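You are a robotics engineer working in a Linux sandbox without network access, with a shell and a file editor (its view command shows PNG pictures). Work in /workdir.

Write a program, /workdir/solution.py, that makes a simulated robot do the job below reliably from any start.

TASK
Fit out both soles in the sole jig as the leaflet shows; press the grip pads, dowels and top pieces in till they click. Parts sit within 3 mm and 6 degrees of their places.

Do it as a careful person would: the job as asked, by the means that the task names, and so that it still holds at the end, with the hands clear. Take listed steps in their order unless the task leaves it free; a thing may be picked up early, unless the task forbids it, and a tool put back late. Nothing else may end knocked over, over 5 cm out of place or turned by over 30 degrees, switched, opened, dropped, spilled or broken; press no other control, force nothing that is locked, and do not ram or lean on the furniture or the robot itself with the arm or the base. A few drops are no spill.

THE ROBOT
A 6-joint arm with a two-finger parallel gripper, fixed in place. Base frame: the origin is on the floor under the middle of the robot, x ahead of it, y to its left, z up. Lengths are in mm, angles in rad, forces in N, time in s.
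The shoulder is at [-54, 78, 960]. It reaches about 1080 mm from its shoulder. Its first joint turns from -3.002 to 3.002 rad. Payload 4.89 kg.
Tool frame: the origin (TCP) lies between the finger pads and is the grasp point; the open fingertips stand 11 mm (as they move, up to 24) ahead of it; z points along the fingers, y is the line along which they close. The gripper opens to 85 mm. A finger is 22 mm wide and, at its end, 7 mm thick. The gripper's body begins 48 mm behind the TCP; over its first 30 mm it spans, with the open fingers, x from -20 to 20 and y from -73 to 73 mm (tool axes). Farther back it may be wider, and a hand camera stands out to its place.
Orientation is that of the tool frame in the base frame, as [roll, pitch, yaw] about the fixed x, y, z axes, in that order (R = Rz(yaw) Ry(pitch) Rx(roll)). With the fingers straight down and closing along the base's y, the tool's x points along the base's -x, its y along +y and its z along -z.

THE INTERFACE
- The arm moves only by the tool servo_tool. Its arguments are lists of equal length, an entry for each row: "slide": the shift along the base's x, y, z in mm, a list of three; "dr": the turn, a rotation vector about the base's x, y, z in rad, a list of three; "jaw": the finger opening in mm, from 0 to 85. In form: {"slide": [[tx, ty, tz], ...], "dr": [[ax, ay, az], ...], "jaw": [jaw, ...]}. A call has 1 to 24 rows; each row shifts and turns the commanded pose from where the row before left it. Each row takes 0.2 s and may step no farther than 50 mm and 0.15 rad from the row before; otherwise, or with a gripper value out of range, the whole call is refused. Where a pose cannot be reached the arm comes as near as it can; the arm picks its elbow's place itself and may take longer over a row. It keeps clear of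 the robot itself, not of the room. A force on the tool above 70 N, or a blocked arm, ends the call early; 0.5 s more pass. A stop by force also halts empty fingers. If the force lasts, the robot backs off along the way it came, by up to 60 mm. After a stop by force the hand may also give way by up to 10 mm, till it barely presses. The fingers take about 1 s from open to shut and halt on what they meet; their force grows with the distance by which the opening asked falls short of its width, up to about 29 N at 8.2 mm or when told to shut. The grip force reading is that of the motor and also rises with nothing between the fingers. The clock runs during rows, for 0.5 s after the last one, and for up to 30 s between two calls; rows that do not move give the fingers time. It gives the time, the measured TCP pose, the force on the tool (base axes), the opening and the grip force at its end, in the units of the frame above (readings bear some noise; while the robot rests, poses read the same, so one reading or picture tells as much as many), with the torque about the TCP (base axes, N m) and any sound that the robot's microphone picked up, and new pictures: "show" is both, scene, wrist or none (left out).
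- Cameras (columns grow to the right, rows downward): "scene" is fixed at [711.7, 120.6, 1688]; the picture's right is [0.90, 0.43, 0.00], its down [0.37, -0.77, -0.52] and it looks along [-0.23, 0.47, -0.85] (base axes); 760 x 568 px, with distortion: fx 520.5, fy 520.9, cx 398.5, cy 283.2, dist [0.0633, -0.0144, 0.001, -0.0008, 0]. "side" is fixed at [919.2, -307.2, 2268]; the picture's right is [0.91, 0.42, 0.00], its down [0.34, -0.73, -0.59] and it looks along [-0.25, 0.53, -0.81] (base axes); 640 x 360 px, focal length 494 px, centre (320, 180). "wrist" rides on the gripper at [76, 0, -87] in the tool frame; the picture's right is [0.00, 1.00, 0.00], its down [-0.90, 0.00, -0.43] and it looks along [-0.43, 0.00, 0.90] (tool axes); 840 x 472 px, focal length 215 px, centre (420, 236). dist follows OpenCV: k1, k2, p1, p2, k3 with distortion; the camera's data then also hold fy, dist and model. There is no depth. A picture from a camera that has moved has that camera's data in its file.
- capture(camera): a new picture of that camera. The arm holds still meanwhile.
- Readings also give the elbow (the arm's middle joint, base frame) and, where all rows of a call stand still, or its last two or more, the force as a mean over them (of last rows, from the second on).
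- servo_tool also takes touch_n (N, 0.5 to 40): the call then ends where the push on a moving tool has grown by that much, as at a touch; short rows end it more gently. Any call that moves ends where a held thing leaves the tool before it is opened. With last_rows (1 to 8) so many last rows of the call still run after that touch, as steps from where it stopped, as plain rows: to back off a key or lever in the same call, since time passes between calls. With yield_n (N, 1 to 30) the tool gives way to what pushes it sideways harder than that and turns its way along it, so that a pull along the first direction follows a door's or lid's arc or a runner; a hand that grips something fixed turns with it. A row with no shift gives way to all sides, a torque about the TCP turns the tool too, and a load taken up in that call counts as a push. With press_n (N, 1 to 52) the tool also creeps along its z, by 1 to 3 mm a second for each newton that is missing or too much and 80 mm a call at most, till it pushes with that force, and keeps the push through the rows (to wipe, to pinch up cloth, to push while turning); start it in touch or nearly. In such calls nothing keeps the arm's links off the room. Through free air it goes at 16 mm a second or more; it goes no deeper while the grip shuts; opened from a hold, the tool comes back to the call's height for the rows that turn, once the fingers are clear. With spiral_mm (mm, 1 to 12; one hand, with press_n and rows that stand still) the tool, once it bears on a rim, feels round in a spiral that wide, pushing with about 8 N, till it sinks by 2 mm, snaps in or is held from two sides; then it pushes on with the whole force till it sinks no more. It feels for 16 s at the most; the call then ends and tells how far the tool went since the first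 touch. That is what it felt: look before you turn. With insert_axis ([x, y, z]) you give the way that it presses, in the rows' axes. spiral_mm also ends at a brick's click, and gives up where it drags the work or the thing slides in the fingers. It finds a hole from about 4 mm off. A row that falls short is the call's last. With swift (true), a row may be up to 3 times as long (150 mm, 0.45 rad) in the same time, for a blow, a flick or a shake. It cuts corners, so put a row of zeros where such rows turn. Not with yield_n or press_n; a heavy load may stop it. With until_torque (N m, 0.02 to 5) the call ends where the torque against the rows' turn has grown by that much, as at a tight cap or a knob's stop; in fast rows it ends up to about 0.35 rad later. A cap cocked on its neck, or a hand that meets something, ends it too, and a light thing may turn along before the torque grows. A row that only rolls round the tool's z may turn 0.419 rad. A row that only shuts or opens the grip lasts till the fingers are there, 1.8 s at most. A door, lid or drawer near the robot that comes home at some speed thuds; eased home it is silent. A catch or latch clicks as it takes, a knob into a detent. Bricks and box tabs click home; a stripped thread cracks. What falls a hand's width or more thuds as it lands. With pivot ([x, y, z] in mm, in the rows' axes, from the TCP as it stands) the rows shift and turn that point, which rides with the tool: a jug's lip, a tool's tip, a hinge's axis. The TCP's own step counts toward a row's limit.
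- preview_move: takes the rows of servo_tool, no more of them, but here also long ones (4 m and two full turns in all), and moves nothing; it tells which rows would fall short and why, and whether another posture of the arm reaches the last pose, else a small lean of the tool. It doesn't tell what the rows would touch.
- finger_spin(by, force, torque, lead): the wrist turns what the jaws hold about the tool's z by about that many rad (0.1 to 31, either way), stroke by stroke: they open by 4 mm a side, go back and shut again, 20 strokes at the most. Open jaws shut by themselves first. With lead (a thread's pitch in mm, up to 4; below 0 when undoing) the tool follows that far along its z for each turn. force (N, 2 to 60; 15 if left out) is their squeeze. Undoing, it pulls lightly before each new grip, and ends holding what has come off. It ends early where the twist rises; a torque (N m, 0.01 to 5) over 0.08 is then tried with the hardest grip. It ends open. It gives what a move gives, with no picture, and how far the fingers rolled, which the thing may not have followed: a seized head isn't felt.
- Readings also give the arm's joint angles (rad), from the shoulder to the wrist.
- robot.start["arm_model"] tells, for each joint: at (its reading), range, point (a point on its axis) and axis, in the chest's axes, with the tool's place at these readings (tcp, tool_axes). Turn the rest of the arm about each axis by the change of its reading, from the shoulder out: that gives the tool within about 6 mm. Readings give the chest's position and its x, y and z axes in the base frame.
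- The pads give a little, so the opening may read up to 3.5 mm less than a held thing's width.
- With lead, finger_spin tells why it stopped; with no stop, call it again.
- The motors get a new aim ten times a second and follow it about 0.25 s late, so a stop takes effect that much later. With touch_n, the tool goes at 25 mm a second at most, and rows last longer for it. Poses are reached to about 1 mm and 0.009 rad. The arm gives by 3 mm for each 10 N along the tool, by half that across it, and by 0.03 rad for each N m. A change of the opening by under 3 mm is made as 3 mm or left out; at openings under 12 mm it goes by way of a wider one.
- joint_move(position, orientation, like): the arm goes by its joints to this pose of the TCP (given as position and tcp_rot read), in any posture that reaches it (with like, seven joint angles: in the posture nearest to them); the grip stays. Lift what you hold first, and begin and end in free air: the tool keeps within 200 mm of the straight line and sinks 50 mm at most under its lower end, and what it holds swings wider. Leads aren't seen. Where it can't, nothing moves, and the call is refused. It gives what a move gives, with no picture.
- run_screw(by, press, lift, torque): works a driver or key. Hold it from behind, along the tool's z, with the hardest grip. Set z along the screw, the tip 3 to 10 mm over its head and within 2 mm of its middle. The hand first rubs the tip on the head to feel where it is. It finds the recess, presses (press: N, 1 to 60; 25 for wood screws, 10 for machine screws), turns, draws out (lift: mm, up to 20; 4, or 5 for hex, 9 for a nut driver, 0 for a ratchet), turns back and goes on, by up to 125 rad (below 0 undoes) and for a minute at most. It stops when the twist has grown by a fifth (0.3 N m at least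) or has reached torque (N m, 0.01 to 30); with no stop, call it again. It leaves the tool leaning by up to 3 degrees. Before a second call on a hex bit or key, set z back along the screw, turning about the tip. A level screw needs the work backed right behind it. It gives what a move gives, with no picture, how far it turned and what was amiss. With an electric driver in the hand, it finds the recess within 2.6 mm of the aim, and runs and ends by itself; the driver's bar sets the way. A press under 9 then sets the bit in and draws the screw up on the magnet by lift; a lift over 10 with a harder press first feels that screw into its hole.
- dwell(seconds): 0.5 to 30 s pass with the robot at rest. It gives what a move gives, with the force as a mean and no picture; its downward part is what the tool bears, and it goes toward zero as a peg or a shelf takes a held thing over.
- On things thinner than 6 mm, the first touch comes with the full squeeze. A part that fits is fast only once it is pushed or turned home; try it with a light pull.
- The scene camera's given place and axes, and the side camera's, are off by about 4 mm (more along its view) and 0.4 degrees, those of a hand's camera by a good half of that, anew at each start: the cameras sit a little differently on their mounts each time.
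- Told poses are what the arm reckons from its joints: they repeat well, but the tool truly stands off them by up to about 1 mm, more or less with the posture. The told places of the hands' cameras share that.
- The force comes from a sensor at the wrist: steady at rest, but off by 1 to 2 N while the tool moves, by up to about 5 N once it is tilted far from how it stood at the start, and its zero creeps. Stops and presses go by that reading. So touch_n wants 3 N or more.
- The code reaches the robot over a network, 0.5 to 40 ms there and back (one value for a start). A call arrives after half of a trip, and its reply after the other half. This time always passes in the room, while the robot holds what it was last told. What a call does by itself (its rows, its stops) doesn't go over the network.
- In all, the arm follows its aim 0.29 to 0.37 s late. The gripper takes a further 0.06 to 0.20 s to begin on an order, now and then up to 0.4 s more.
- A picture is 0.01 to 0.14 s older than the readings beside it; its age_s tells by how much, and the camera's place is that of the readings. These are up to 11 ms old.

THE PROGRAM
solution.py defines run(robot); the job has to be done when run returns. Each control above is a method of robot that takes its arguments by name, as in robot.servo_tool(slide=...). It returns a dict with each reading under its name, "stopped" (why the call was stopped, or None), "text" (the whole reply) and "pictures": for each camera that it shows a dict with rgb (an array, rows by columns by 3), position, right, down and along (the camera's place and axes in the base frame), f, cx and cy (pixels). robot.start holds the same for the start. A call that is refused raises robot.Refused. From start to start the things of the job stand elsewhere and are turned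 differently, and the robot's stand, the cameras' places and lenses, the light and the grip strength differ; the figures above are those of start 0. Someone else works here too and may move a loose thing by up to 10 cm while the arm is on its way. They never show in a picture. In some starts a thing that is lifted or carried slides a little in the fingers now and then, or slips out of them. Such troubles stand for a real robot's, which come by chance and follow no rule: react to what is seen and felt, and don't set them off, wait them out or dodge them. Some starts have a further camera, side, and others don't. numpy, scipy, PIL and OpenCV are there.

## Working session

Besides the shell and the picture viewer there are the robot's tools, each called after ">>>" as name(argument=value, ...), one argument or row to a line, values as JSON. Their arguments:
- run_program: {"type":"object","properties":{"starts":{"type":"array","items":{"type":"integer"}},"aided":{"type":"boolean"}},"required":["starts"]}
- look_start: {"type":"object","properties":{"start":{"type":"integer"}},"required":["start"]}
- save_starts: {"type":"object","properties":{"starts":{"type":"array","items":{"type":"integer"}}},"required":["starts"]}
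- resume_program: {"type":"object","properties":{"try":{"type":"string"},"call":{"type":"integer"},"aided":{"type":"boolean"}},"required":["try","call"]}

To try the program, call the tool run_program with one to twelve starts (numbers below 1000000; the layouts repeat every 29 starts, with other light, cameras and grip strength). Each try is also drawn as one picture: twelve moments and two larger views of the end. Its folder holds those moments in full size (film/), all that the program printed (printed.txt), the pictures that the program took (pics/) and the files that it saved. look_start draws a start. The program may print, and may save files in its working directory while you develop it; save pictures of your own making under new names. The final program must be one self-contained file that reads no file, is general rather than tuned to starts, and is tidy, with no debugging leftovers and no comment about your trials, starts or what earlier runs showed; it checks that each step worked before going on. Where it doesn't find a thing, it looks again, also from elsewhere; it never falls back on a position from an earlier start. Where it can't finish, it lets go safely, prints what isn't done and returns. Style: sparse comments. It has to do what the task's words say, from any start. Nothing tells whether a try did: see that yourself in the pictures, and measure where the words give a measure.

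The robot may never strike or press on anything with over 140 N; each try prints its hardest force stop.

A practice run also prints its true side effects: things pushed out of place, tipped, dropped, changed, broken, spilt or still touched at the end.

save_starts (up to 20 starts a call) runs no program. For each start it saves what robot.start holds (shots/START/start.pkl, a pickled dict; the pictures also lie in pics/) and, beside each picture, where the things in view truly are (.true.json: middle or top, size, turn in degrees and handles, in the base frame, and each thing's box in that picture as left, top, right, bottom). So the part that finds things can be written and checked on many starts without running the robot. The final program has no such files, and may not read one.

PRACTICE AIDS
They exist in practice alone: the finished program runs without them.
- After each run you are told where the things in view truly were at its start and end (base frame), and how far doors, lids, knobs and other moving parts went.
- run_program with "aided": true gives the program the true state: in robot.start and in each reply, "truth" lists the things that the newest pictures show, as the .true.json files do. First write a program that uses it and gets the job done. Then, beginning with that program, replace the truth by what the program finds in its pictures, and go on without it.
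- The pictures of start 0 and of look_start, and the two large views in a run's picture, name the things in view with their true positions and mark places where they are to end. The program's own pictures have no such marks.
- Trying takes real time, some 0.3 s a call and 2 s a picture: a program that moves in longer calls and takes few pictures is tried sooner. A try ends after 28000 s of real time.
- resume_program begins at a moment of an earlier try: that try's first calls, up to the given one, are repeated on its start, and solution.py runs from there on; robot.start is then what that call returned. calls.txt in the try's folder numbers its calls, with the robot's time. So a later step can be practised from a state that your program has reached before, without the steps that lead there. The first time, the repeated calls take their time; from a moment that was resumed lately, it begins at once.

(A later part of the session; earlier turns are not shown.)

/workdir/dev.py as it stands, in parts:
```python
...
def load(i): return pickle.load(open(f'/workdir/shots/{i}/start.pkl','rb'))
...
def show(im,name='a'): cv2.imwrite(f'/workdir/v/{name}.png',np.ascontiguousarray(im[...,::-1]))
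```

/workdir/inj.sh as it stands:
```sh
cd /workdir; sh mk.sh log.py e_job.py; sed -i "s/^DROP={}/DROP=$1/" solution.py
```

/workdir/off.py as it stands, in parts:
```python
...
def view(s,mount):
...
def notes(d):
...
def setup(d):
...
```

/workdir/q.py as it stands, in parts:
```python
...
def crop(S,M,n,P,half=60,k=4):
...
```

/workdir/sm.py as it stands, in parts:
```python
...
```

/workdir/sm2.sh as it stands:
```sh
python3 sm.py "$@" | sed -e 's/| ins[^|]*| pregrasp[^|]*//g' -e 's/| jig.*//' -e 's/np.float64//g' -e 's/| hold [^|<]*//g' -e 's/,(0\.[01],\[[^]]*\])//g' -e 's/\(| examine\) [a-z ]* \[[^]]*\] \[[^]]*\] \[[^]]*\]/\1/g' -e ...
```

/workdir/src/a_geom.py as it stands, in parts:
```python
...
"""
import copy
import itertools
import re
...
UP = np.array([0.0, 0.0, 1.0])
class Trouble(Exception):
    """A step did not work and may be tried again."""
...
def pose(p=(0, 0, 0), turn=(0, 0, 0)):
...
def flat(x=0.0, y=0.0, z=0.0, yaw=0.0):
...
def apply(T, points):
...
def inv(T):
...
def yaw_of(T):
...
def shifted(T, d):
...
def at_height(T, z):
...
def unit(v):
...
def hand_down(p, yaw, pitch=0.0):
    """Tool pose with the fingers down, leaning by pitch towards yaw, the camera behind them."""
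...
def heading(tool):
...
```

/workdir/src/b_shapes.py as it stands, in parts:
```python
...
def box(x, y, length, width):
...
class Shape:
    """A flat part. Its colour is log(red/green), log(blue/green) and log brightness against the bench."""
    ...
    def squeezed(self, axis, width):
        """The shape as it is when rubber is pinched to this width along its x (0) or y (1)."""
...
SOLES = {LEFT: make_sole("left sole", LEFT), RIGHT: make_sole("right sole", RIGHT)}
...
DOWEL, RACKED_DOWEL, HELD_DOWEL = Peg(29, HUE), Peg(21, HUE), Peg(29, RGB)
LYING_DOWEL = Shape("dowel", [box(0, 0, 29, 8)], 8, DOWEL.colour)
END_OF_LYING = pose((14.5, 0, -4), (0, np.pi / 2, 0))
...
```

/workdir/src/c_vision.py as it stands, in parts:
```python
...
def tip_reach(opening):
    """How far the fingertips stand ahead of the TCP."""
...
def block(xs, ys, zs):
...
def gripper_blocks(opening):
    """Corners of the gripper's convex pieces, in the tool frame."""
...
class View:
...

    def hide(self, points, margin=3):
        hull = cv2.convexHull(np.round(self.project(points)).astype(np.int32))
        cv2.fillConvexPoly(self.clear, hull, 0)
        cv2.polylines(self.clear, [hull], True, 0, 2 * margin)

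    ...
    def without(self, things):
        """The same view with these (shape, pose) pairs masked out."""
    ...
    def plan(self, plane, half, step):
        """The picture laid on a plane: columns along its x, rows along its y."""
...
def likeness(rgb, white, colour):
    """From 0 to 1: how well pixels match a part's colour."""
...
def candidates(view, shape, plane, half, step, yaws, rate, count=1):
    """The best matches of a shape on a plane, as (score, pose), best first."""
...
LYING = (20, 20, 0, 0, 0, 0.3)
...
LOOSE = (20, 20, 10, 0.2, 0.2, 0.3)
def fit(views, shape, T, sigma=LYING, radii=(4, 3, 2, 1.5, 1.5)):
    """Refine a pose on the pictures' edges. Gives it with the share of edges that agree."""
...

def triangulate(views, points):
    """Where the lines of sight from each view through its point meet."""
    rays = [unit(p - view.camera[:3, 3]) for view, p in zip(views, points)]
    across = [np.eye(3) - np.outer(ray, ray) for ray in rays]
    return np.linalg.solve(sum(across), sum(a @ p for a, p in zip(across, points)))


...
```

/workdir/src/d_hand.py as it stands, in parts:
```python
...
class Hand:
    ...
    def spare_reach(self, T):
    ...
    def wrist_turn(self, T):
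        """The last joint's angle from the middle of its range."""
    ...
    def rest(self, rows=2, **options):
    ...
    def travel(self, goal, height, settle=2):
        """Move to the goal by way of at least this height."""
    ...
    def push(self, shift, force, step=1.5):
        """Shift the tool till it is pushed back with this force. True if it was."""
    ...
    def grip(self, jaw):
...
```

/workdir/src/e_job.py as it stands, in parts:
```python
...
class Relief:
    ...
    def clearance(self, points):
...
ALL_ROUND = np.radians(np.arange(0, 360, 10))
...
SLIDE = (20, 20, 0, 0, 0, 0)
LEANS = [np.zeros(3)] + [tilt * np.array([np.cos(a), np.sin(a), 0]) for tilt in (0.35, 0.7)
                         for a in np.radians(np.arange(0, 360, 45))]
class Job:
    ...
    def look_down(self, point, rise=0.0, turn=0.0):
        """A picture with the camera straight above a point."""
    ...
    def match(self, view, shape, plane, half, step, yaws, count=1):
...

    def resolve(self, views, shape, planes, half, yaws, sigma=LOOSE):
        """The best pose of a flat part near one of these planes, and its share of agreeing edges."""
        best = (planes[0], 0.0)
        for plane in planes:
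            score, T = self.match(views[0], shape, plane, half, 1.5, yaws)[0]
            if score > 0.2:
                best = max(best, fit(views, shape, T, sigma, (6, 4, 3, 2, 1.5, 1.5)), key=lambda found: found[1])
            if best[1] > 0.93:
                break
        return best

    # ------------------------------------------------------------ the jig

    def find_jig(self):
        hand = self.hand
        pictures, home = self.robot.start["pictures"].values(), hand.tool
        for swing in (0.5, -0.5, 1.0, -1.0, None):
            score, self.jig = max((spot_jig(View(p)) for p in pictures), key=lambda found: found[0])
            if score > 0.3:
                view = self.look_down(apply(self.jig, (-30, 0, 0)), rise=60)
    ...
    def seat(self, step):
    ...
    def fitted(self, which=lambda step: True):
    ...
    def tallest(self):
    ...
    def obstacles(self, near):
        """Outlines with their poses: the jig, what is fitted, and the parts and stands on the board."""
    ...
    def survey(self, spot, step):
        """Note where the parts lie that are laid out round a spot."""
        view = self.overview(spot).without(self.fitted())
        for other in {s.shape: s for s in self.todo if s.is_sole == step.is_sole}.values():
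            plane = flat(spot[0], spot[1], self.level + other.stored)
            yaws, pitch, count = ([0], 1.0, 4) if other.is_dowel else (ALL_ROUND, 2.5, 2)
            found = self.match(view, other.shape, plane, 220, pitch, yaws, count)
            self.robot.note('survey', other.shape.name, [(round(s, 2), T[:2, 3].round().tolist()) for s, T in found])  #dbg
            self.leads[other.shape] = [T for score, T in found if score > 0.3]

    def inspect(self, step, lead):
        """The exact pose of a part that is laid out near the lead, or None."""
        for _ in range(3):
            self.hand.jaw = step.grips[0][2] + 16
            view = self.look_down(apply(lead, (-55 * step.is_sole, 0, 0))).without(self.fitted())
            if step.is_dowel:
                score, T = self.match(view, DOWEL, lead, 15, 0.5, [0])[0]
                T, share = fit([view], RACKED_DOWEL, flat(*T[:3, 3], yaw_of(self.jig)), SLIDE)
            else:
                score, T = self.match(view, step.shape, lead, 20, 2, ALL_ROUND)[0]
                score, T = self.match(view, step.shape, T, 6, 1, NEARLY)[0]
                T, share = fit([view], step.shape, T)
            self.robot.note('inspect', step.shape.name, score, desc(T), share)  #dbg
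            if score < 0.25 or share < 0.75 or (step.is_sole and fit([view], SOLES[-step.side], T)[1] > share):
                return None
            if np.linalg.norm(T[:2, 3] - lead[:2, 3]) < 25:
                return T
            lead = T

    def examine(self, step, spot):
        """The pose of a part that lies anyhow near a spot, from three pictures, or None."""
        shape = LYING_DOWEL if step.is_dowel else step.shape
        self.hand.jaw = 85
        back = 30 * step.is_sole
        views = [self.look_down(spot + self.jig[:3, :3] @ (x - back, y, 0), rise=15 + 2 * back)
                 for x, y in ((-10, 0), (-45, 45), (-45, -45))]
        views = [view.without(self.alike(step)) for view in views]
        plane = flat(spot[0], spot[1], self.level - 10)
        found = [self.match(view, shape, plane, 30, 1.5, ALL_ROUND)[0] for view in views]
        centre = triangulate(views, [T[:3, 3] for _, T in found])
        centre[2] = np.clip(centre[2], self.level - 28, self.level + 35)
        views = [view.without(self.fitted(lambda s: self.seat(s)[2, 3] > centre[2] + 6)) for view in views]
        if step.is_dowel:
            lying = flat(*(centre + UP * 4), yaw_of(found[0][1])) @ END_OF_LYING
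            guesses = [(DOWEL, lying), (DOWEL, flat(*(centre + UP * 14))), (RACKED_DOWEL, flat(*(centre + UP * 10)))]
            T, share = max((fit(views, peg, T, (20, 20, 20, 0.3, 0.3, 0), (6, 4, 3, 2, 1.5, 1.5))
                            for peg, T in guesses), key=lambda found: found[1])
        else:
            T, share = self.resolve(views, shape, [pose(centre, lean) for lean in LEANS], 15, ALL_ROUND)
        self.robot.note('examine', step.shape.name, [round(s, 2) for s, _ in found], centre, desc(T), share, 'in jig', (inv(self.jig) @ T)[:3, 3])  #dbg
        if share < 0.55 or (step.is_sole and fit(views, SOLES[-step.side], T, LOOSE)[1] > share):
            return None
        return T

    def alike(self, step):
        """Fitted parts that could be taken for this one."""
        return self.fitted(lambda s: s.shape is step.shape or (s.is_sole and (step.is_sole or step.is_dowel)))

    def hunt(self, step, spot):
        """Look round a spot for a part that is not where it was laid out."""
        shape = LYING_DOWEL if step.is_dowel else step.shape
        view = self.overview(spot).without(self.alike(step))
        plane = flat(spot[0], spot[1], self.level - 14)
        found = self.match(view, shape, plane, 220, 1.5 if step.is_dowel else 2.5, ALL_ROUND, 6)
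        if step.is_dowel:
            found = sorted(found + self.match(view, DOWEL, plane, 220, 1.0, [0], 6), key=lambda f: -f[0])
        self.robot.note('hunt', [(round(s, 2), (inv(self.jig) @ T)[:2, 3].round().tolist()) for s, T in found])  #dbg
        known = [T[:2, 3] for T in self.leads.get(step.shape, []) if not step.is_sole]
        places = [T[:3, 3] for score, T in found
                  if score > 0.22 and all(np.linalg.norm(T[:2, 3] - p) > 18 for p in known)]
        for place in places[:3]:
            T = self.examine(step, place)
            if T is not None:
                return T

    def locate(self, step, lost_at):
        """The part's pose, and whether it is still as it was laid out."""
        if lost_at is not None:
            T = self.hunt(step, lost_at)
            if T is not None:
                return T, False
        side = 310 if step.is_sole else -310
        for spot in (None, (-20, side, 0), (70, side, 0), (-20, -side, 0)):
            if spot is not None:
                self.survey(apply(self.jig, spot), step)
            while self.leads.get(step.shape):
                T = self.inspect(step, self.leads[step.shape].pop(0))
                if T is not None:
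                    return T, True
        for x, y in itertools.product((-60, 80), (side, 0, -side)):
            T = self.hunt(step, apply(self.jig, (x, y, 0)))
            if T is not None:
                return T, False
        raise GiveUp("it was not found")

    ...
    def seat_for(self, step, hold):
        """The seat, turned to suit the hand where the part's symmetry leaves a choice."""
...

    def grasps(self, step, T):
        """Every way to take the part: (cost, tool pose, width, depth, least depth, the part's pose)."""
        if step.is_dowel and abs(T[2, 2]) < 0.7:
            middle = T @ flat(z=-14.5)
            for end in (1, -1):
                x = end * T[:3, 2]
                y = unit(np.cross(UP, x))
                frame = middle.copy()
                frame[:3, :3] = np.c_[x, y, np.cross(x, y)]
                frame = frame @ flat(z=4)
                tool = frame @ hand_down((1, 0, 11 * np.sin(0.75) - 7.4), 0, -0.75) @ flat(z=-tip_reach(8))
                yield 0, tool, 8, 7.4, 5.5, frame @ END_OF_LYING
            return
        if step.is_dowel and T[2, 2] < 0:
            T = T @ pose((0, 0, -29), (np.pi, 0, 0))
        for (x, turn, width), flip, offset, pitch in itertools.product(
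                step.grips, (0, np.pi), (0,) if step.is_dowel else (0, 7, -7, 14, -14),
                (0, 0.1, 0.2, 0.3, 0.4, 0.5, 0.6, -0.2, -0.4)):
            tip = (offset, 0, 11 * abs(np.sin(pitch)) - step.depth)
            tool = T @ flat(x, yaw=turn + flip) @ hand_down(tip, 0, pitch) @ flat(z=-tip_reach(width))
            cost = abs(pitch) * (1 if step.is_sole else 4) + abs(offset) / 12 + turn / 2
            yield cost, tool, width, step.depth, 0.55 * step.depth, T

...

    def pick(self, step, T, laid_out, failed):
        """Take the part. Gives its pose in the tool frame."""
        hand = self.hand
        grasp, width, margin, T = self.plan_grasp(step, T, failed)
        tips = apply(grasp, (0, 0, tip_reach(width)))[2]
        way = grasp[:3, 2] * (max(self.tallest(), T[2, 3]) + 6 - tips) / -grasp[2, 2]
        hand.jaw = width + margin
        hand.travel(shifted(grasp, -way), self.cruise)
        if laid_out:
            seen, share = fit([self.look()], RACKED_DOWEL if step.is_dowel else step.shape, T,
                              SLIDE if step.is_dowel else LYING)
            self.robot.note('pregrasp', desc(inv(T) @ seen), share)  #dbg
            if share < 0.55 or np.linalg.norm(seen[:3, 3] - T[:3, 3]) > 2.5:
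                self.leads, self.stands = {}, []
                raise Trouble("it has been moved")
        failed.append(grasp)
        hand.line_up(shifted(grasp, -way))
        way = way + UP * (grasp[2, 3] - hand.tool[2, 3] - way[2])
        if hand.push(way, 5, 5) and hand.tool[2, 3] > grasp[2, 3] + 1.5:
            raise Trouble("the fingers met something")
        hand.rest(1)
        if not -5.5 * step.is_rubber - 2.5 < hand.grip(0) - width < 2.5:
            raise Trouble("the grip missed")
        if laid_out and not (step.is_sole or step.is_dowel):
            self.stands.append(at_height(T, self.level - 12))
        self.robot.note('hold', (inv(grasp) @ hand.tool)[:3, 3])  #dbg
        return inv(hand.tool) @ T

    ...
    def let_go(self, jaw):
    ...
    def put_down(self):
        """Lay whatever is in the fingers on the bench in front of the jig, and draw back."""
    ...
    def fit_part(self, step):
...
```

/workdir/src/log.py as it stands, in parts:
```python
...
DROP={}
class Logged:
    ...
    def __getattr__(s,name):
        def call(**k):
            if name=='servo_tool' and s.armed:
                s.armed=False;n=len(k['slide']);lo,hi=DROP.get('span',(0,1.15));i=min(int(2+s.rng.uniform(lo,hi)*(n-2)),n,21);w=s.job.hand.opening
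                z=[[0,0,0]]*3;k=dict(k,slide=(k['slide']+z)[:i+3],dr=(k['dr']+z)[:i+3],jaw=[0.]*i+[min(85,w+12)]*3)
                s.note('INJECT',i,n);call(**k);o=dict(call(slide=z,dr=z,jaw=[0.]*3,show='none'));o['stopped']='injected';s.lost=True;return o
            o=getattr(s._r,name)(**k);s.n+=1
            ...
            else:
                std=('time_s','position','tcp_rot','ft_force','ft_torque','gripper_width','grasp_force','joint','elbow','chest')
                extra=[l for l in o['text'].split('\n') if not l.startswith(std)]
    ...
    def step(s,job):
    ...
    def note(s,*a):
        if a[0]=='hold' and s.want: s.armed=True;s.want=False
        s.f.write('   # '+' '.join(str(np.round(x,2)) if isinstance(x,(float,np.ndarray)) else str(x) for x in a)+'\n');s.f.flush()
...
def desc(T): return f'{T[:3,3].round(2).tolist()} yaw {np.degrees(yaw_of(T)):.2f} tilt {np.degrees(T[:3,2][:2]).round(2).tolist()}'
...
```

```bash
cd /workdir; python3 - <<'E'
p='src/b_shapes.py';s=open(p).read()
s=s.replace('LYING_DOWEL = Shape("dowel", [box(0, 0, 29, 8)], 8, DOWEL.colour)','LYING_DOWEL = Shape("dowel", [box(0, 0, 28, 7)], 8, (0.24, -0.3, -0.5))')
open(p,'w').write(s)
p='src/c_vision.py';s=open(p).read()
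s=s.replace('''def triangulate(views, points):''','''def best_fit(views, guesses, sigma, radii=(8, 6, 4, 3, 2, 1.5, 1.5)):
    """The best of the fits from several (shape, pose) guesses."""
    best = (guesses[0][1], 0.0)
    for shape, T in guesses:
        best = max(best, fit(views, shape, T, sigma, radii), key=lambda found: found[1])
        if best[1] > 0.93:
            break
    return best


def triangulate(views, points):''')
s=s.replace('''    def hide(self, points, margin=3):''','''    def on_level(self, point, z):
        """Where the line of sight through a point crosses a height."""
        ray = point - self.camera[:3, 3]
        return point + ray * (z - point[2]) / ray[2]

    def hide(self, points, margin=3):''')
open(p,'w').write(s)

p='src/e_job.py';s=open(p).read()
def between(a,b,new):
    global s
    i=s.index(a);j=s.index(b,i);s=s[:i]+new+s[j:]
between('    def resolve(self','    # ------------------------------------------------------------ the jig','')
between('            self.leads[other.shape] = [T for score','    def inspect(','''            self.leads[other.shape] = [T for score, T in found if score > (0.22 if other.is_dowel else 0.3)]

''')
between('    def examine(self','    def alike(','''    def examine(self, step, spot):
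        """The pose of a part that lies anyhow near a spot, from three pictures, or None."""
        shape = LYING_DOWEL if step.is_dowel else step.shape
        self.hand.jaw = 85
        back = 30 * step.is_sole
        views = [self.look_down(spot + self.jig[:3, :3] @ (x - back, y, 0), rise=15 + 2 * back)
                 for x, y in ((-10, 0), (-45, 45), (-45, -45))]
        self.update_leads(views)
        views = [view.without(self.alike(step)) for view in views]
        plane = flat(spot[0], spot[1], self.level - 14)
        found = [self.match(view, shape, plane, 25, 1.5, ALL_ROUND)[0] for view in views]
        centre = triangulate(views, [T[:3, 3] for _, T in found])
        centre[2] = np.clip(centre[2], self.level - 28, self.level + 35)
        if step.is_dowel:
            T, share = self.fit_dowel(views, plane, found, centre)
        else:
            above = self.fitted(lambda s: self.seat(s)[2, 3] > centre[2] + 6)
            views = [view.without(above) for view in views]
            guesses = [(shape, self.match(views[0], shape, pose(centre, lean), 15, 1.5, ALL_ROUND)[0][1])
                       for lean in LEANS]
            T, share = best_fit(views, guesses, LOOSE)
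        self.robot.note('examine', step.shape.name, [round(s, 2) for s, _ in found], centre, desc(T), share, 'in jig', (inv(self.jig) @ T)[:3, 3])  #dbg
        if share < 0.6 or (step.is_sole and fit(views, SOLES[-step.side], T, LOOSE)[1] > share):
            return None
        return T

    def fit_dowel(self, views, plane, found, centre):
        """Try a dowel lying and standing, at the heights where it can come to rest."""
        i = int(np.argmax([score for score, _ in found]))
        bar, disc = found[i][1], self.match(views[0], DOWEL, plane, 25, 1, [0])[0][1]
        guesses = [(DOWEL, flat(*views[i].on_level(bar[:3, 3], z), yaw_of(bar)) @ flat(d, 0, 4) @ END_OF_LYING)
                   for d in (0, 7, -7) for z in (self.level - 20, self.level - 28, centre[2])]
        lying = best_fit(views, guesses, (20, 20, 20, 0.3, 0.3, 0))
        guesses = [(peg, flat(*views[0].on_level(disc[:3, 3], self.level + z)))
                   for peg, z in ((DOWEL, 5), (DOWEL, -3), (RACKED_DOWEL, 5), (DOWEL, 24))]
        standing = best_fit(views, guesses, (20, 20, 20, 0.1, 0.1, 0))
        return standing if standing[1] > max(lying[1], 0.75) else lying

    def update_leads(self, views):
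        for shape, leads in self.leads.items():
            for i, lead in enumerate(leads):
                T, share = fit(views, RACKED_DOWEL if shape is DOWEL else shape, lead,
                               SLIDE if shape is DOWEL else LYING, (6, 4, 2, 1.5))
                if share > 0.7:
                    leads[i] = T

''')
between('        found = self.match(view, shape, plane, 220, 1.5 if','        self.robot.note(\'hunt\'','''        found = self.match(view, shape, plane, 220, 1.5 if step.is_dowel else 2.5, ALL_ROUND, 6)
        if step.is_dowel:
            found = sorted(found + self.match(view, DOWEL, plane, 220, 1.0, [0], 6), key=lambda f: -f[0])
''')
between('        known = [T[:2, 3] for T in self.leads.get','    def locate(','''        known = [T[:2, 3] for T in self.leads.get(step.shape, []) if not step.is_sole]
        tries = 3
        for score, place in found:
            if score < (0.12 if step.is_dowel else 0.22) or not tries:
                return None
            if all(np.linalg.norm(place[:2, 3] - p) > (70 if step.is_sole else 18) for p in known):
                T = self.examine(step, place[:3, 3])
                if T is not None:
                    return T
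                known.append(place[:2, 3])
                tries -= 1

''')
between('    def grasps(self','    def pick(','''    def direct_grasps(self, step, T):
        """Ways to take the part so that it can go straight to its seat."""
        if lies_down(step, T):
            for end in (1, -1):
                frame = lying_frame(T, end)
                tool = frame @ hand_down((1, 0, 11 * np.sin(0.75) - 7.4), 0, -0.75) @ flat(z=-tip_reach(8))
                yield Grasp(0, tool, 8, 7.4, 5.5, frame @ END_OF_LYING)
            return
        if step.is_dowel and T[2, 2] < 0:
            T = T @ pose((0, 0, -29), (np.pi, 0, 0))
        for (x, turn, width), flip, offset, pitch in itertools.product(
                step.grips, (0, np.pi), (0,) if step.is_dowel else (0, 7, -7, 14, -14),
                (0, 0.1, 0.2, 0.3, 0.4, 0.5, 0.6, -0.2, -0.4)):
            tip = (offset, 0, 11 * abs(np.sin(pitch)) - step.depth)
            tool = T @ flat(x, yaw=turn + flip) @ hand_down(tip, 0, pitch) @ flat(z=-tip_reach(width))
            cost = abs(pitch) * (1 if step.is_sole else 4) + abs(offset) / 12 + turn / 2
            yield Grasp(cost, tool, width, step.depth, 0.55 * step.depth, T)

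    def rough_grasps(self, step, T):
        """Ways to take a part that lies awkwardly, only to move it into the open."""
        shape, frame = (LYING_DOWEL, lying_frame(T, 1)) if lies_down(step, T) else (step.shape, T)
        depth = 7.4 if shape is LYING_DOWEL else step.depth
        for turn, offset in itertools.product(ALL_ROUND, (0, 5, -5, 10, -10)):
            x, y = (shape.points @ flat(yaw=turn)[:3, :3])[:, :2].T
            y = y[abs(x - offset) < 11]
            if len(y) and 6 < np.ptp(y) < 72:
                width = round(np.ptp(y) + 0.5)
                tool = frame @ flat(yaw=turn) @ hand_down((offset, y.min() + width / 2, -depth), 0)
                cost = abs(offset) / 8 + abs(np.sin(2 * turn))
                yield Grasp(cost, tool @ flat(z=-tip_reach(width)), width, depth, 0.7 * depth, T, False)

    def plan_grasp(self, step, T, failed):
        """The best grasp that the arm reaches and that leaves room for the fingers."""
        hand = self.hand
        floor = self.level - 32 if step.is_sole else apply(T, step.shape.corners())[:, 2].min()
        relief = Relief(T[:3, 3], floor, self.obstacles(T[:3, 3]))
        plans = []
        for grasp in itertools.chain(self.direct_grasps(step, T), self.rough_grasps(step, T)):
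            if plans and not grasp.direct and min(plan.cost for plan in plans) < 3:
                break
            tools = [grasp.tool]
            if grasp.direct:
                hold = inv(grasp.tool) @ grasp.part
                tools.append(self.seat_for(step, hold) @ inv(hold))
            turns = [abs(hand.wrist_turn(t)) for t in tools]
            if max(turns) > 2.85 or min(hand.spare_reach(shifted(t, UP * 35)) for t in tools) < 3:
                continue
            cost = grasp.cost + 3 * (not grasp.direct) + 0.1 * sum(turns) + 2 * (1 + grasp.tool[2, 2])
            cost += 0.1 * np.sin(heading(grasp.tool) - yaw_of(self.jig))
            cost += 1.5 * sum(np.allclose(grasp.tool[:3, :3], t[:3, :3], atol=0.2) for t in failed)
            for margin, price in ((16, 0), (7, 0.4)):
                rise = max(0.0, 0.6 - relief.clearance(apply(grasp.tool, gripper_points(grasp.width, margin))))
                if grasp.depth - rise >= grasp.least:
                    plans.append(grasp._replace(cost=cost + price + 3 * rise / grasp.depth,
                                                tool=shifted(grasp.tool, UP * rise), margin=margin))
        if not plans:
            raise Trouble("there is no room for the fingers")
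        self.robot.note('plan', *[(round(p.cost, 2), desc(inv(p.part) @ p.tool), p.width, p.margin, p.direct) for p in [min(plans, key=lambda plan: plan[0])]]) if min(p[0] for p in plans) > .3 else 0  #dbg
        return min(plans, key=lambda plan: plan.cost)

''')
between('        grasp, width, margin, T = self.plan_grasp','        tips = apply(grasp','''        plan = self.plan_grasp(step, T, failed)
        grasp, width, T = plan.tool, plan.width, plan.part
''')
s=s.replace("hand.jaw = width + margin\n","hand.jaw = width + plan.margin\n")
between('        if not -5.5 * step.is_rubber','        self.robot.note(\'hold\'','''        held = hand.grip(0)
        if laid_out and not step.is_sole:
            self.stands.append(at_height(T, self.level - (16 if step.is_dowel else 12)))
        if held > 4 and not plan.direct:
            raise Trouble("it has to be laid in the open first")
        if not -5.5 * step.is_rubber - 2.5 < held - width < 2.5:
            raise Trouble("the grip missed")
''')
between('''        if step.is_dowel:
            T, share = max((fit([view], HELD''','''        self.robot.note('held\'''','''        shape = HELD_DOWEL if step.is_dowel else step.shape
        if step.is_rubber:
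            shape = shape.squeezed(axis, hand.opening)
        slides = [(shape, shifted(expected, hand.tool[:3, 0] * d)) for d in (0, 3, -3, 6, -6)]
        T, share = best_fit([view], slides, SLIDE if step.is_dowel else LYING, (4, 3, 2, 1.5, 1.5))
        if step.is_dowel:
            slid = fit([view], shape, T, (20, 20, 0, 0.2, 0.2, 0))
        else:
            tips = hand.tool @ flat(z=tip_reach(hand.opening) - 2)
            turned = [tips @ pose((d, 0, 0), (0, a, 0)) @ inv(tips) @ expected
                      for a in (0, 0.12, -0.12, 0.25, -0.25, 0.45, -0.45, 0.7, -0.7) for d in (0, 8, -8)]
            slid = best_fit([view], [(shape, guess) for guess in [T] + turned], LOOSE)
''')
between('    def put_down(self):','    def fit_part(','''    def put_down(self, step):
        """Lay down whatever is in the fingers, small parts on the bench before the jig, and draw back."""
        hand = self.hand
        if hand.jaw == 0 and hand.opening > 2 and hand.reply["grasp_force"] > 10:
            if not step.is_sole:
                end_on = step.is_dowel and hand.opening > 18
                over = at_height(self.jig @ hand_down((-183, 0, 0), -np.pi / 2 * end_on), self.level + 20)
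                hand.travel(over, self.tallest() + 65)
            hand.push(-UP * 80, 4, 3.4)
        self.let_go(hand.opening + 8 if hand.jaw == 0 else hand.jaw)

''')
s=s.replace("self.put_down()","self.put_down(step)")
between('def gripper_points(','# ---------------------------------------------------------------- the job','''@functools.lru_cache(maxsize=None)
def gripper_points(width, margin):
    """Points all over the gripper, shut on a width and opened by a margin, in the tool frame."""
    blocks = [block((55, 97), (-45, 45), (-110, -70)), block((-42, 42), (-42, 42), (-70, -170))]
    points = []
    for corners in blocks + gripper_blocks(width) + gripper_blocks(width + margin):
        a, b = np.triu_indices(len(corners), 1)
        points += [corners[a] * t + corners[b] * (1 - t) for t in np.linspace(0, 1, 7)]
    return np.vstack(points)


def lies_down(step, T):
    return step.is_dowel and abs(T[2, 2]) < 0.7


def lying_frame(T, end):
    """The frame on top of a lying dowel's middle, x towards one of its ends."""
    x = end * T[:3, 2]
    y = unit(np.cross(UP, x))
    frame = T @ flat(z=-14.5)
    frame[:3, :3] = np.c_[x, y, np.cross(x, y)]
    return frame @ flat(z=4)


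''')
s=s.replace('''class Relief:''','''Grasp = collections.namedtuple("Grasp", "cost tool width depth least part direct margin", defaults=(True, 0))


class Relief:''')
open(p,'w').write(s)
p='src/a_geom.py';s=open(p).read()
s=s.replace("import copy\nimport itertools","import collections\nimport copy\nimport functools\nimport itertools")
open(p,'w').write(s)
p='src/log.py';s=open(p).read()
s=s.replace("if a[0]=='hold' and s.want:","if a[0]==DROP.get('at','hold') and s.want:")
open(p,'w').write(s)
E
sh inj.sh "{'dowel':1.0,'stop':'dark'}"; python3 -c "import solution"; python3 -m pyflakes solution.py 2>/dev/null | head
```

```text
(no output)
```

>>> run_program(
  starts=[5,7,11],
  aided=true,
)

```text
start 5: the program ran to its end; ended at 314 s after 207 calls; force stops 0; side effects: none; picture: runs/018_start5/film.png
truly, at the start (base frame, mm): left sole middle [266.0, 807.0, 767.0], turned 37.0 degrees; dark heel lift middle [644.0, 446.0, 763.0], turned 38.0 degrees; pale heel lift middle [522.0, 468.0, 763.0], turned 38.0 degrees; tan heel lift middle [708.0, 496.0, 763.0], turned 38.0 degrees; right sole middle [195.0, 901.0, 767.0], turned 37.0 degrees; dark heel lift middle [652.0, 569.0, 763.0], turned 38.0 degrees; pale heel lift middle [700.0, 373.0, 763.0], turned 38.0 degrees; tan heel lift middle [579.0, 395.0, 763.0], turned 38.0 degrees; heel dowel middle [738.0, 427.0, 763.0], turned -52.0 degrees; heel dowel middle [768.0, 450.0, 763.0], turned -52.0 degrees; rubber top piece middle [635.0, 323.0, 764.0], turned 38.0 degrees; grip pad middle [738.0, 595.0, 760.0], turned -52.0 degrees; heel dowel middle [761.0, 396.0, 763.0], turned -52.0 degrees; heel dowel middle [791.0, 420.0, 763.0], turned -52.0 degrees; rubber top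 piece middle [587.0, 518.0, 764.0], turned 38.0 degrees; grip pad middle [812.0, 500.0, 760.0], turned -52.0 degrees
truly, at the end (base frame, mm): left sole middle [432.0, 745.0, 767.0], turned 45.0 degrees; dark heel lift middle [644.0, 446.0, 763.0], turned 38.0 degrees; pale heel lift middle [522.0, 468.0, 763.0], turned 38.0 degrees; tan heel lift middle [708.0, 496.0, 763.0], turned 38.0 degrees; right sole middle [526.0, 652.0, 767.0], turned 45.0 degrees; dark heel lift middle [652.0, 569.0, 763.0], turned 38.0 degrees; pale heel lift middle [700.0, 373.0, 763.0], turned 38.0 degrees; tan heel lift middle [579.0, 395.0, 763.0], turned 38.0 degrees; heel dowel middle [738.0, 427.0, 763.0], turned -52.0 degrees; heel dowel middle [768.0, 450.0, 763.0], turned -52.0 degrees; rubber top piece middle [635.0, 323.0, 764.0], turned 38.0 degrees; grip pad middle [566.0, 690.0, 772.0], turned 45.0 degrees; heel dowel middle [542.0, 559.0, 744.0], turned 116.0 degrees; heel dowel middle [791.0, 420.0, 763.0], turned -52.0 degrees; rubber top piece middle [587.0, 518.0, 764.0], turned 38.0 degrees; grip pad middle [471.0, 784.0, 772.0], turned 44.0 degrees
dowel on the left sole: a move was stopped; trying again
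dowel on the left sole: the fingers met something; trying again
dowel on the left sole: the fingers met something; trying again
dowel on the left sole: the fingers met something; trying again
dowel on the left sole: the fingers met something; trying again
dowel on the left sole: the fingers met something; trying again
dowel on the left sole: the fingers met something; trying again
dowel on the left sole: the fingers met something; trying again
Stopped: it would not go in. Not done: dowel on the left sole; dowel on the left sole; dowel on the right sole; dowel on the right sole; dark lift on the left sole; dark lift on the right sole; pale lift on the left sole; pale lift on the right sole; tan lift on the left sole; tan lift on the right sole; top piece on the left sole; top piece on the right sole

start 7: the program ran to its end; ended at 474 s after 304 calls; force stops 0; side effects: none; picture: runs/018_start7/film.png
truly, at the start (base frame, mm): left sole middle [110.0, 893.0, 767.0], turned 53.0 degrees; dark heel lift middle [472.0, 433.0, 763.0], turned 45.0 degrees; pale heel lift middle [349.0, 441.0, 763.0], turned 45.0 degrees; tan heel lift middle [530.0, 491.0, 763.0], turned 45.0 degrees; right sole middle [16.0, 964.0, 767.0], turned 53.0 degrees; dark heel lift middle [465.0, 556.0, 763.0], turned 45.0 degrees; pale heel lift middle [537.0, 368.0, 763.0], turned 45.0 degrees; tan heel lift middle [414.0, 375.0, 763.0], turned 45.0 degrees; heel dowel middle [568.0, 426.0, 763.0], turned -45.0 degrees; heel dowel middle [595.0, 453.0, 763.0], turned -45.0 degrees; rubber top piece middle [479.0, 310.0, 764.0], turned 45.0 degrees; grip pad middle [547.0, 593.0, 760.0], turned -45.0 degrees; heel dowel middle [595.0, 399.0, 763.0], turned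 -45.0 degrees; heel dowel middle [622.0, 426.0, 763.0], turned -45.0 degrees; rubber top piece middle [407.0, 499.0, 764.0], turned 45.0 degrees; grip pad middle [632.0, 508.0, 760.0], turned -45.0 degrees
truly, at the end (base frame, mm): left sole middle [257.0, 781.0, 767.0], turned 45.0 degrees; dark heel lift middle [472.0, 433.0, 763.0], turned 45.0 degrees; pale heel lift middle [349.0, 441.0, 763.0], turned 45.0 degrees; tan heel lift middle [530.0, 491.0, 763.0], turned 45.0 degrees; right sole middle [349.0, 687.0, 767.0], turned 45.0 degrees; dark heel lift middle [465.0, 556.0, 763.0], turned 45.0 degrees; pale heel lift middle [537.0, 368.0, 763.0], turned 45.0 degrees; tan heel lift middle [414.0, 375.0, 763.0], turned 45.0 degrees; heel dowel middle [175.0, 725.0, 787.0], turned 56.0 degrees; heel dowel middle [203.0, 725.0, 780.0], turned -56.0 degrees; rubber top piece middle [479.0, 310.0, 764.0], turned 45.0 degrees; grip pad middle [295.0, 821.0, 772.0], turned 45.0 degrees; heel dowel middle [595.0, 399.0, 763.0], turned -45.0 degrees; heel dowel middle [595.0, 443.0, 772.0], turned -56.0 degrees; rubber top piece middle [407.0, 499.0, 764.0], turned 45.0 degrees; grip pad middle [389.0, 726.0, 772.0], turned 46.0 degrees
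dowel on the left sole: a move was stopped; trying again
dowel on the left sole: it did not click; trying again
dowel on the left sole: it did not click; trying again
dowel on the left sole: it did not click; trying again
dowel on the left sole: it did not click; trying again
Stopped: row 1 steps farther than a row can; nothing moved. Not done: dowel on the left sole; dowel on the left sole; dowel on the right sole; dowel on the right sole; dark lift on the left sole; dark lift on the right sole; pale lift on the left sole; pale lift on the right sole; tan lift on the left sole; tan lift on the right sole; top piece on the left sole; top piece on the right sole

start 11: the program ran to its end; ended at 592 s after 393 calls; force stops 0; side effects: none; picture: runs/018_start11/film.png
truly, at the start (base frame, mm): left sole middle [89.0, 785.0, 767.0], turned 55.0 degrees; dark heel lift middle [457.0, 404.0, 763.0], turned 43.0 degrees; pale heel lift middle [334.0, 416.0, 763.0], turned 43.0 degrees; tan heel lift middle [517.0, 460.0, 763.0], turned 43.0 degrees; right sole middle [-8.0, 852.0, 767.0], turned 55.0 degrees; dark heel lift middle [455.0, 527.0, 763.0], turned 43.0 degrees; pale heel lift middle [519.0, 336.0, 763.0], turned 43.0 degrees; tan heel lift middle [396.0, 349.0, 763.0], turned 43.0 degrees; heel dowel middle [553.0, 393.0, 763.0], turned -47.0 degrees; heel dowel middle [581.0, 419.0, 763.0], turned -47.0 degrees; rubber top piece middle [459.0, 281.0, 764.0], turned 43.0 degrees; grip pad middle [538.0, 561.0, 760.0], turned -47.0 degrees; heel dowel middle [578.0, 365.0, 763.0], turned -47.0 degrees; heel dowel middle [606.0, 391.0, 763.0], turned -47.0 degrees; rubber top piece middle [395.0, 472.0, 764.0], turned 43.0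 degrees; grip pad middle [620.0, 472.0, 760.0], turned -47.0 degrees
truly, at the end (base frame, mm): left sole middle [255.0, 709.0, 767.0], turned 45.0 degrees; dark heel lift middle [457.0, 404.0, 763.0], turned 43.0 degrees; pale heel lift middle [334.0, 416.0, 763.0], turned 43.0 degrees; tan heel lift middle [517.0, 460.0, 763.0], turned 43.0 degrees; right sole middle [349.0, 616.0, 767.0], turned 45.0 degrees; dark heel lift middle [455.0, 527.0, 763.0], turned 43.0 degrees; pale heel lift middle [519.0, 336.0, 763.0], turned 43.0 degrees; tan heel lift middle [396.0, 349.0, 763.0], turned 43.0 degrees; heel dowel middle [205.0, 629.0, 776.0], turned 112.0 degrees; heel dowel middle [308.0, 575.0, 776.0], turned -125.0 degrees; rubber top piece middle [459.0, 281.0, 764.0], turned 43.0 degrees; grip pad middle [388.0, 655.0, 772.0], turned 47.0 degrees; heel dowel middle [199.0, 657.0, 782.0], turned 28.0 degrees; heel dowel middle [182.0, 636.0, 780.0], turned -142.0 degrees; rubber top piece middle [395.0, 472.0, 764.0], turned 43.0 degrees; grip pad middle [294.0, 749.0, 772.0], turned 45.0 degrees
dowel on the left sole: a move was stopped; trying again
dowel on the left sole: it did not click; trying again
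dowel on the left sole: it did not click; trying again
dowel on the left sole: it has to be laid in the open first; trying again
dowel on the left sole: it did not click; trying again
dowel on the left sole: a move was stopped; trying again
dowel on the right sole: a move was stopped; trying again
Stopped: it was not found. Not done: dowel on the right sole; dowel on the right sole; dark lift on the left sole; dark lift on the right sole; pale lift on the left sole; pale lift on the right sole; tan lift on the left sole; tan lift on the right sole; top piece on the left sole; top piece on the right sole
```

```bash
cd /workdir; sh sm2.sh runs/018_start5 runs/018_start7 runs/018_start11 | grep -E "##|!!" | sed -e 's/| hunt \[\(([^)]*)\)[^|]*/| hunt \1 /g' -e 's/| loose [^|]*//g' | cut -c1-1500 | sed -e '2s/^\(.\{450\}\).*/\1/'
```

```text
## runs/018_start5 
dowel left: | INJECT 7 13 | !! a move was stopped | hunt (0.6,[-57,-139]) | examine y-151.4 t[51.2,25.2] 0.9 in jig [ -39.3 -147.4 -19.2 ] | plan ((5.1),'[-20.9,-9.9,-12.6] y90.2 t[57.3,0.2]',29,16,False) | !! the fingers met something | hunt (0.6,[-58,-143]) | examine y-152.1 t[51.2,24.9] 1 in jig [ -39.5 -147.4 -19.5] | plan ((5.4),'[-21,-10,-13.2] y-89.8 t[57.3,0.2]',29,16,False) | !! the fingers met something | hunt (0.6,[-56,-143]) | examine
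## runs/018_start7 
dowel left: | INJECT 5 13 | !! a move was stopped | hunt (0.6,[-32,-148]) | examine y137.5 t[-41.8,38] 0.8 in jig [ -27.8 -135.2 -15.1] | plan ((0.8),'[-21.6,0,2.8] y-180 t[41.9,0]',8,16,True) | held [0.2,0.4,0] y0 0.97 | err [-0.3,-0.3,9.8] | err [0.5,-0.3,0] | err [0.3,-0.2,-0.1] | pressed -0.82 | pressed -1 | !! it did not click | hunt (0.1,[29,196]) | ins 0.4 1 | plan ((0.9),'[0,0,12.9] y90',8,16,True) | pregrasp [0,-0.2,0] y0 1 | held [-0.3,-0.2,0] y0 1 | err [-0.8,0,10.6] | err [-1.6,-0.7,11.4] | err [-2.8,-3.5,2.2] | pressed -17.1 | pressed -19.6 | !! it did not click | hunt (0.5,[-118,-9]) | examine y179.2 t[56.8,-7.3] 0.9 in jig [-109 -21.6 -10.1] | plan ((0.9),'[-21.6,0,2.8] y180 t[41.9,0]',8,16,True) | held [-10.9,1.9,2.2] y0 0.96 | err [0.4,-0.4,10.2] | err [0.1,-0.1,9.6] | err [-0.3,0.4,4.7] | held [-1.5,-2.2,-2.2] y0 0.79 | err [1.5,-1.2,10.1] | err [0.9,-0.3,-5] | err [0.8,-0.2,-23.7] | pressed -17.2 | pressed -20.4 | !! it did not click | hunt (0.4,[-75,124]) | examine y0 t[-1.9,-0.8] 0.9 in jig [-77.4 122.2 14.7] | plan ((0.5),'[0,0,12.9] y-180',8,7,True) | held [-0.1,0,0] y0 1 | err [0.1,-1.8,10.1] | err [0.5,-4.9,6.3] | err [2.1,-5.1,4.7] | held [9.2,-7.3,0] y0 0.73 | err [0.1,0.3,10.9] | err [-0.5,0.5,11.2] | err [2.2,1.7,11.1] | held [0,0,0] y0 0 | err [0.1,0.3,10.2] | err [0.4,0.2,7.2] | err [-4.2,5.2,5.1] | err [-3.8,10.8,1.8] | pressed -1 | pressed -0.92 | !! it did not click | hunt (0.1,[29,198]) | ins 0.3 1 | plan ((0.3),'[0,0,12.9] y0',8,16,True) | 
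## runs/018_start11 
dowel left: | INJECT 10 13 | !! a move was stopped | hunt (0.7,[-69,-2]) | examine y-60.6 t[-28,50] 0.9 in jig [-62.9 11.9 -10.5] | plan ((1.2),'[-22.6,0,2.8] y180 t[41.9,0]',8,16,True) | held [-8.7,0.2,2.2] y0 0.91 | err [-0.1,-0.2,10.2] | err [-0.1,-0.1,9.5] | err [-1,0.1,2] | pressed -22.4 | pressed -22.4 | !! it did not click | hunt (0.6,[-72,4]) | examine y-37.2 t[-46.2,33.8] 0.9 in jig [-72.1 16.9 -11] | plan ((0.9),'[-22,0,2.8] y-180 t[41.9,0]',8,16,True) | held [-8.5,0.3,2.2] y0 0.72 | err [-0.2,0.3,10.3] | err [-0.1,0.4,9.3] | err [-0.9,0,2.5] | pressed -13.4 | pressed -22.4 | !! it did not click | hunt (0.6,[-81,11]) | examine y117.9 t[-26,51] 0.9 in jig [-74.5 24.3 -10.5] | plan ((3.1),'[-20.5,-0.5,-14.5] y-45 t[57.3,0]',8,16,False) | !! it has to be laid in the open first | hunt (0.7,[-187,-1]) | examine y-136.9 t[40.7,39.7] 1 in jig [-169.4 -0.6 -19. ] | plan ((0.9),'[-21.6,0,2.8] y180 t[41.9,0]',8,16,True) | held [-10.5,1.6,2.2] y0 0.73 | err [-0.2,-0.2,10.7] | err [-0.5,-0.2,10.3] | err [-1.6,1.2,1.2] | pressed 1.2 | pressed 1.1 | !! it did not click | hunt (0.1,[-132,-177]) | examine y-84.8 t[-38.6,42.3] 0.5 in jig [-121.5 -170.2 1.6] | ins 0.5 1 | plan ((0.3),'[0,0,12.9] y0',8,16,True) | pregrasp [0.3,0.1,0] y0 1 | held [0.5,0,0] y0 1 | err [-0.3,1.2,10.7] | err [-0.1,1.9,6.3] | err [-0.6,1.4,5.5] | held [-4.9,0.3,0] y0 0.54 | err [0.6,0.2,9.8] <heard: snap > | err [0.3,-0.6,6] | err [0.5,-0.8,5.5] 
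dowel left: | INJECT 12 14 | !! a move was stopped | hunt (0.6,[-117,15]) | examine y162 t[-56.3,10.1] 0.9 in jig [-124.3 28.8 -8.1] | plan ((0.8),'[-21.6,0,2.8] y180 t[41.9,0]',8,16,True) | held [2.5,-0.2,0] y0 0.95 | err [0.5,-0.2,10.4] | err [0.5,0.1,-0.1] | err [0.5,0.1,-0.2] | pressed -0.15 | pressed -0.15
dowel right: | INJECT 9 13 | !! a move was stopped | hunt (0.1,[-134,-176]) | hunt (0.1,[33,-323]) | hunt (0.1,[-134,-176]) | hunt (0.1,[-70,610]) | hunt (0.1,[179,-177]) | hunt (0.5,[320,-56]) | examine y-159.2 t[44.8,14] 0.4 in jig [276.6 -75.5 32.7 ] | examine y69.6 t[30.8,48.3] 0.2 in jig [336.1 -88.4 -21] | examine y-18 t[42.4,-24.7] 0.5 in jig [240.2 -1.4 41.8 ] | hunt (0.2,[238,160]) | examine y-56.1 t[-31.7,36.9] 0.6 in jig [226.6 190.9 -2.1] | examine y-63.5 t[-7.1,43.1] 0.4 in jig [224.4 204.7 -6.1]
```

```bash
cd /workdir; python3 - <<'E'
import json
t=json.load(open('shots/7/pics/'+[f for f in __import__('os').listdir('shots/7/pics') if 'scene.true' in f][0]))
t=t if isinstance(t,list) else t.get('things',t)
print([x for x in t if 'dowel' in str(x)][0])
E
cat > q2.py <<'E'
from q import *
ims=[]
for d,idx in (('runs/018_start7',(4,6)),('runs/018_start11',(4,5,6,9))):
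    S,M,J,w=setup(d);N=notes(d);ns=[(n,l) for n,l in N if l.startswith('held')]
    for i in idx:
        n,l=ns[i];print(n,l[:40]);ims.append(crop(S,M,n,apply(S[n]['tool'],(0,0,25)),40,5))
show(np.vstack([np.hstack(ims[:3]),np.hstack(ims[3:])]))
E
python3 q2.py
```

```text
{'name': 'heel dowel', 'centre': [568.0, 426.0, 763.0], 'size': [8.0, 8.0, 29.0], 'yaw': -45.0, 'tilt': 0, 'foot_top_z': [748.0, 777.0], 'box': [486, 444, 493, 455]}
124 held [0.18, 0.38, -0.0] yaw 0.00 tilt [-
197 held [-10.94, 1.95, 2.21] yaw 0.00 tilt 
123 held [-8.71, 0.19, 2.21] yaw -0.00 tilt 
157 held [-8.54, 0.26, 2.19] yaw 0.00 tilt [
213 held [-10.46, 1.65, 2.19] yaw -0.00 tilt
308 held [2.47, -0.17, 0.0] yaw -0.00 tilt [
```

View /workdir/v/a.png

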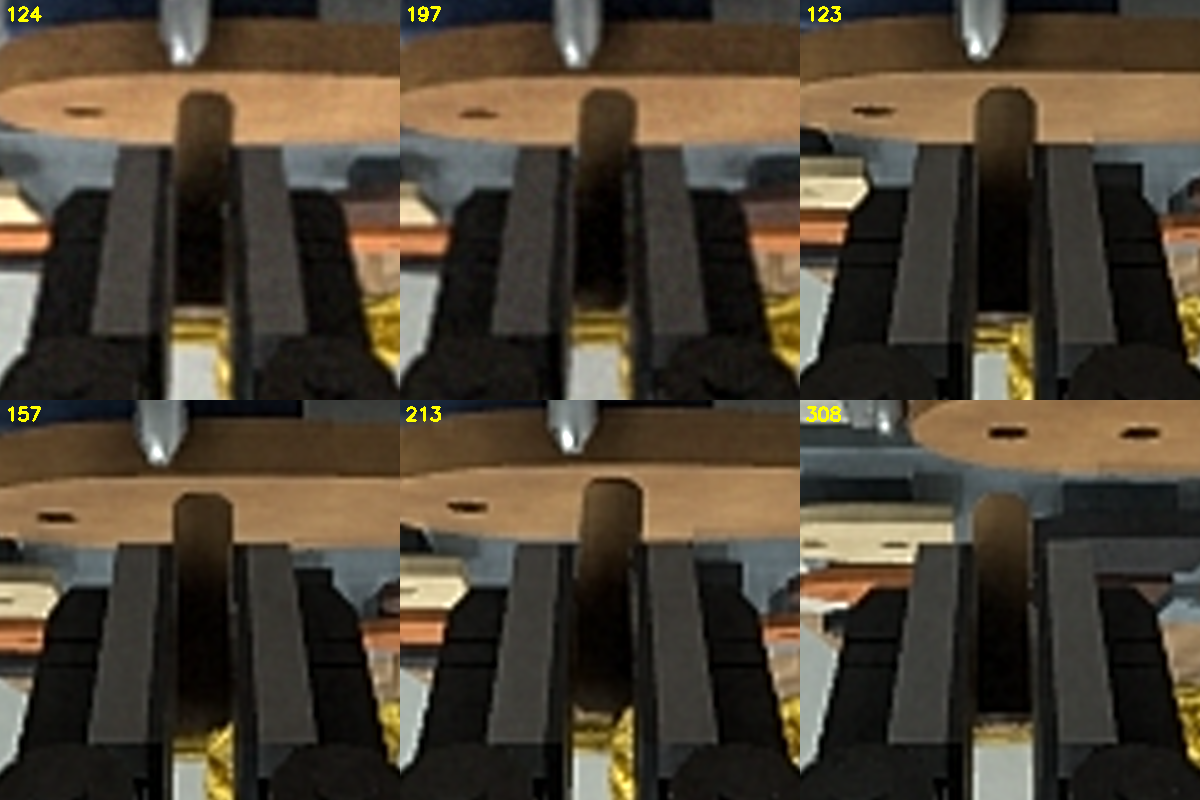

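```bash
cd /workdir; cat > q2.py <<'E'
from q import *
from dev import *
ims=[]
for d in ('runs/014_start6','runs/014_start9'):
    S,M,J,w=setup(d);N=notes(d);n=[n for n,l in N if l.startswith('survey dowel')][0];v=view(S[n],M);lev=J[2,3]+10
    c=apply(J,(-20,-310,0));pts=[]
    for sh,z,cnt in((PAD,-6,2),(DARK,-6,2),(PALE,-6,2),(TAN,-6,2),(TOP,-3,2)):
        for s,T in candidates(v,sh,flat(c[0],c[1],lev+z),220,2.5,np.radians(np.arange(0,360,10)),lambda r:likeness(r,w,sh.colour),cnt):
            T2,q=fit([v],sh,T,LYING,(6,4,2,1.5));pts.append(apply(T2,sh.points)[:,:2])
    (cx,cy),(a,b),ang=cv2.minAreaRect(np.vstack(pts).astype(np.float32));print(a,b,ang)
    P=flat(cx,cy,lev-24,np.radians(ang));rgb,seen=v.plan(P,200,.7);im=np.clip(rgb*1.3,0,255).astype(np.uint8).copy();m=len(im)//2
    cv2.rectangle(im,(int(m-a/1.4),int(m-b/1.4)),(int(m+a/1.4),int(m+b/1.4)),(0,255,0),1);ims.append(im)
show(np.hstack(ims))
E
python3 q2.py
```

```text
304.435791015625 240.1927947998047 48.997371673583984
304.39044189453125 240.30657958984375 51.33281707763672
```

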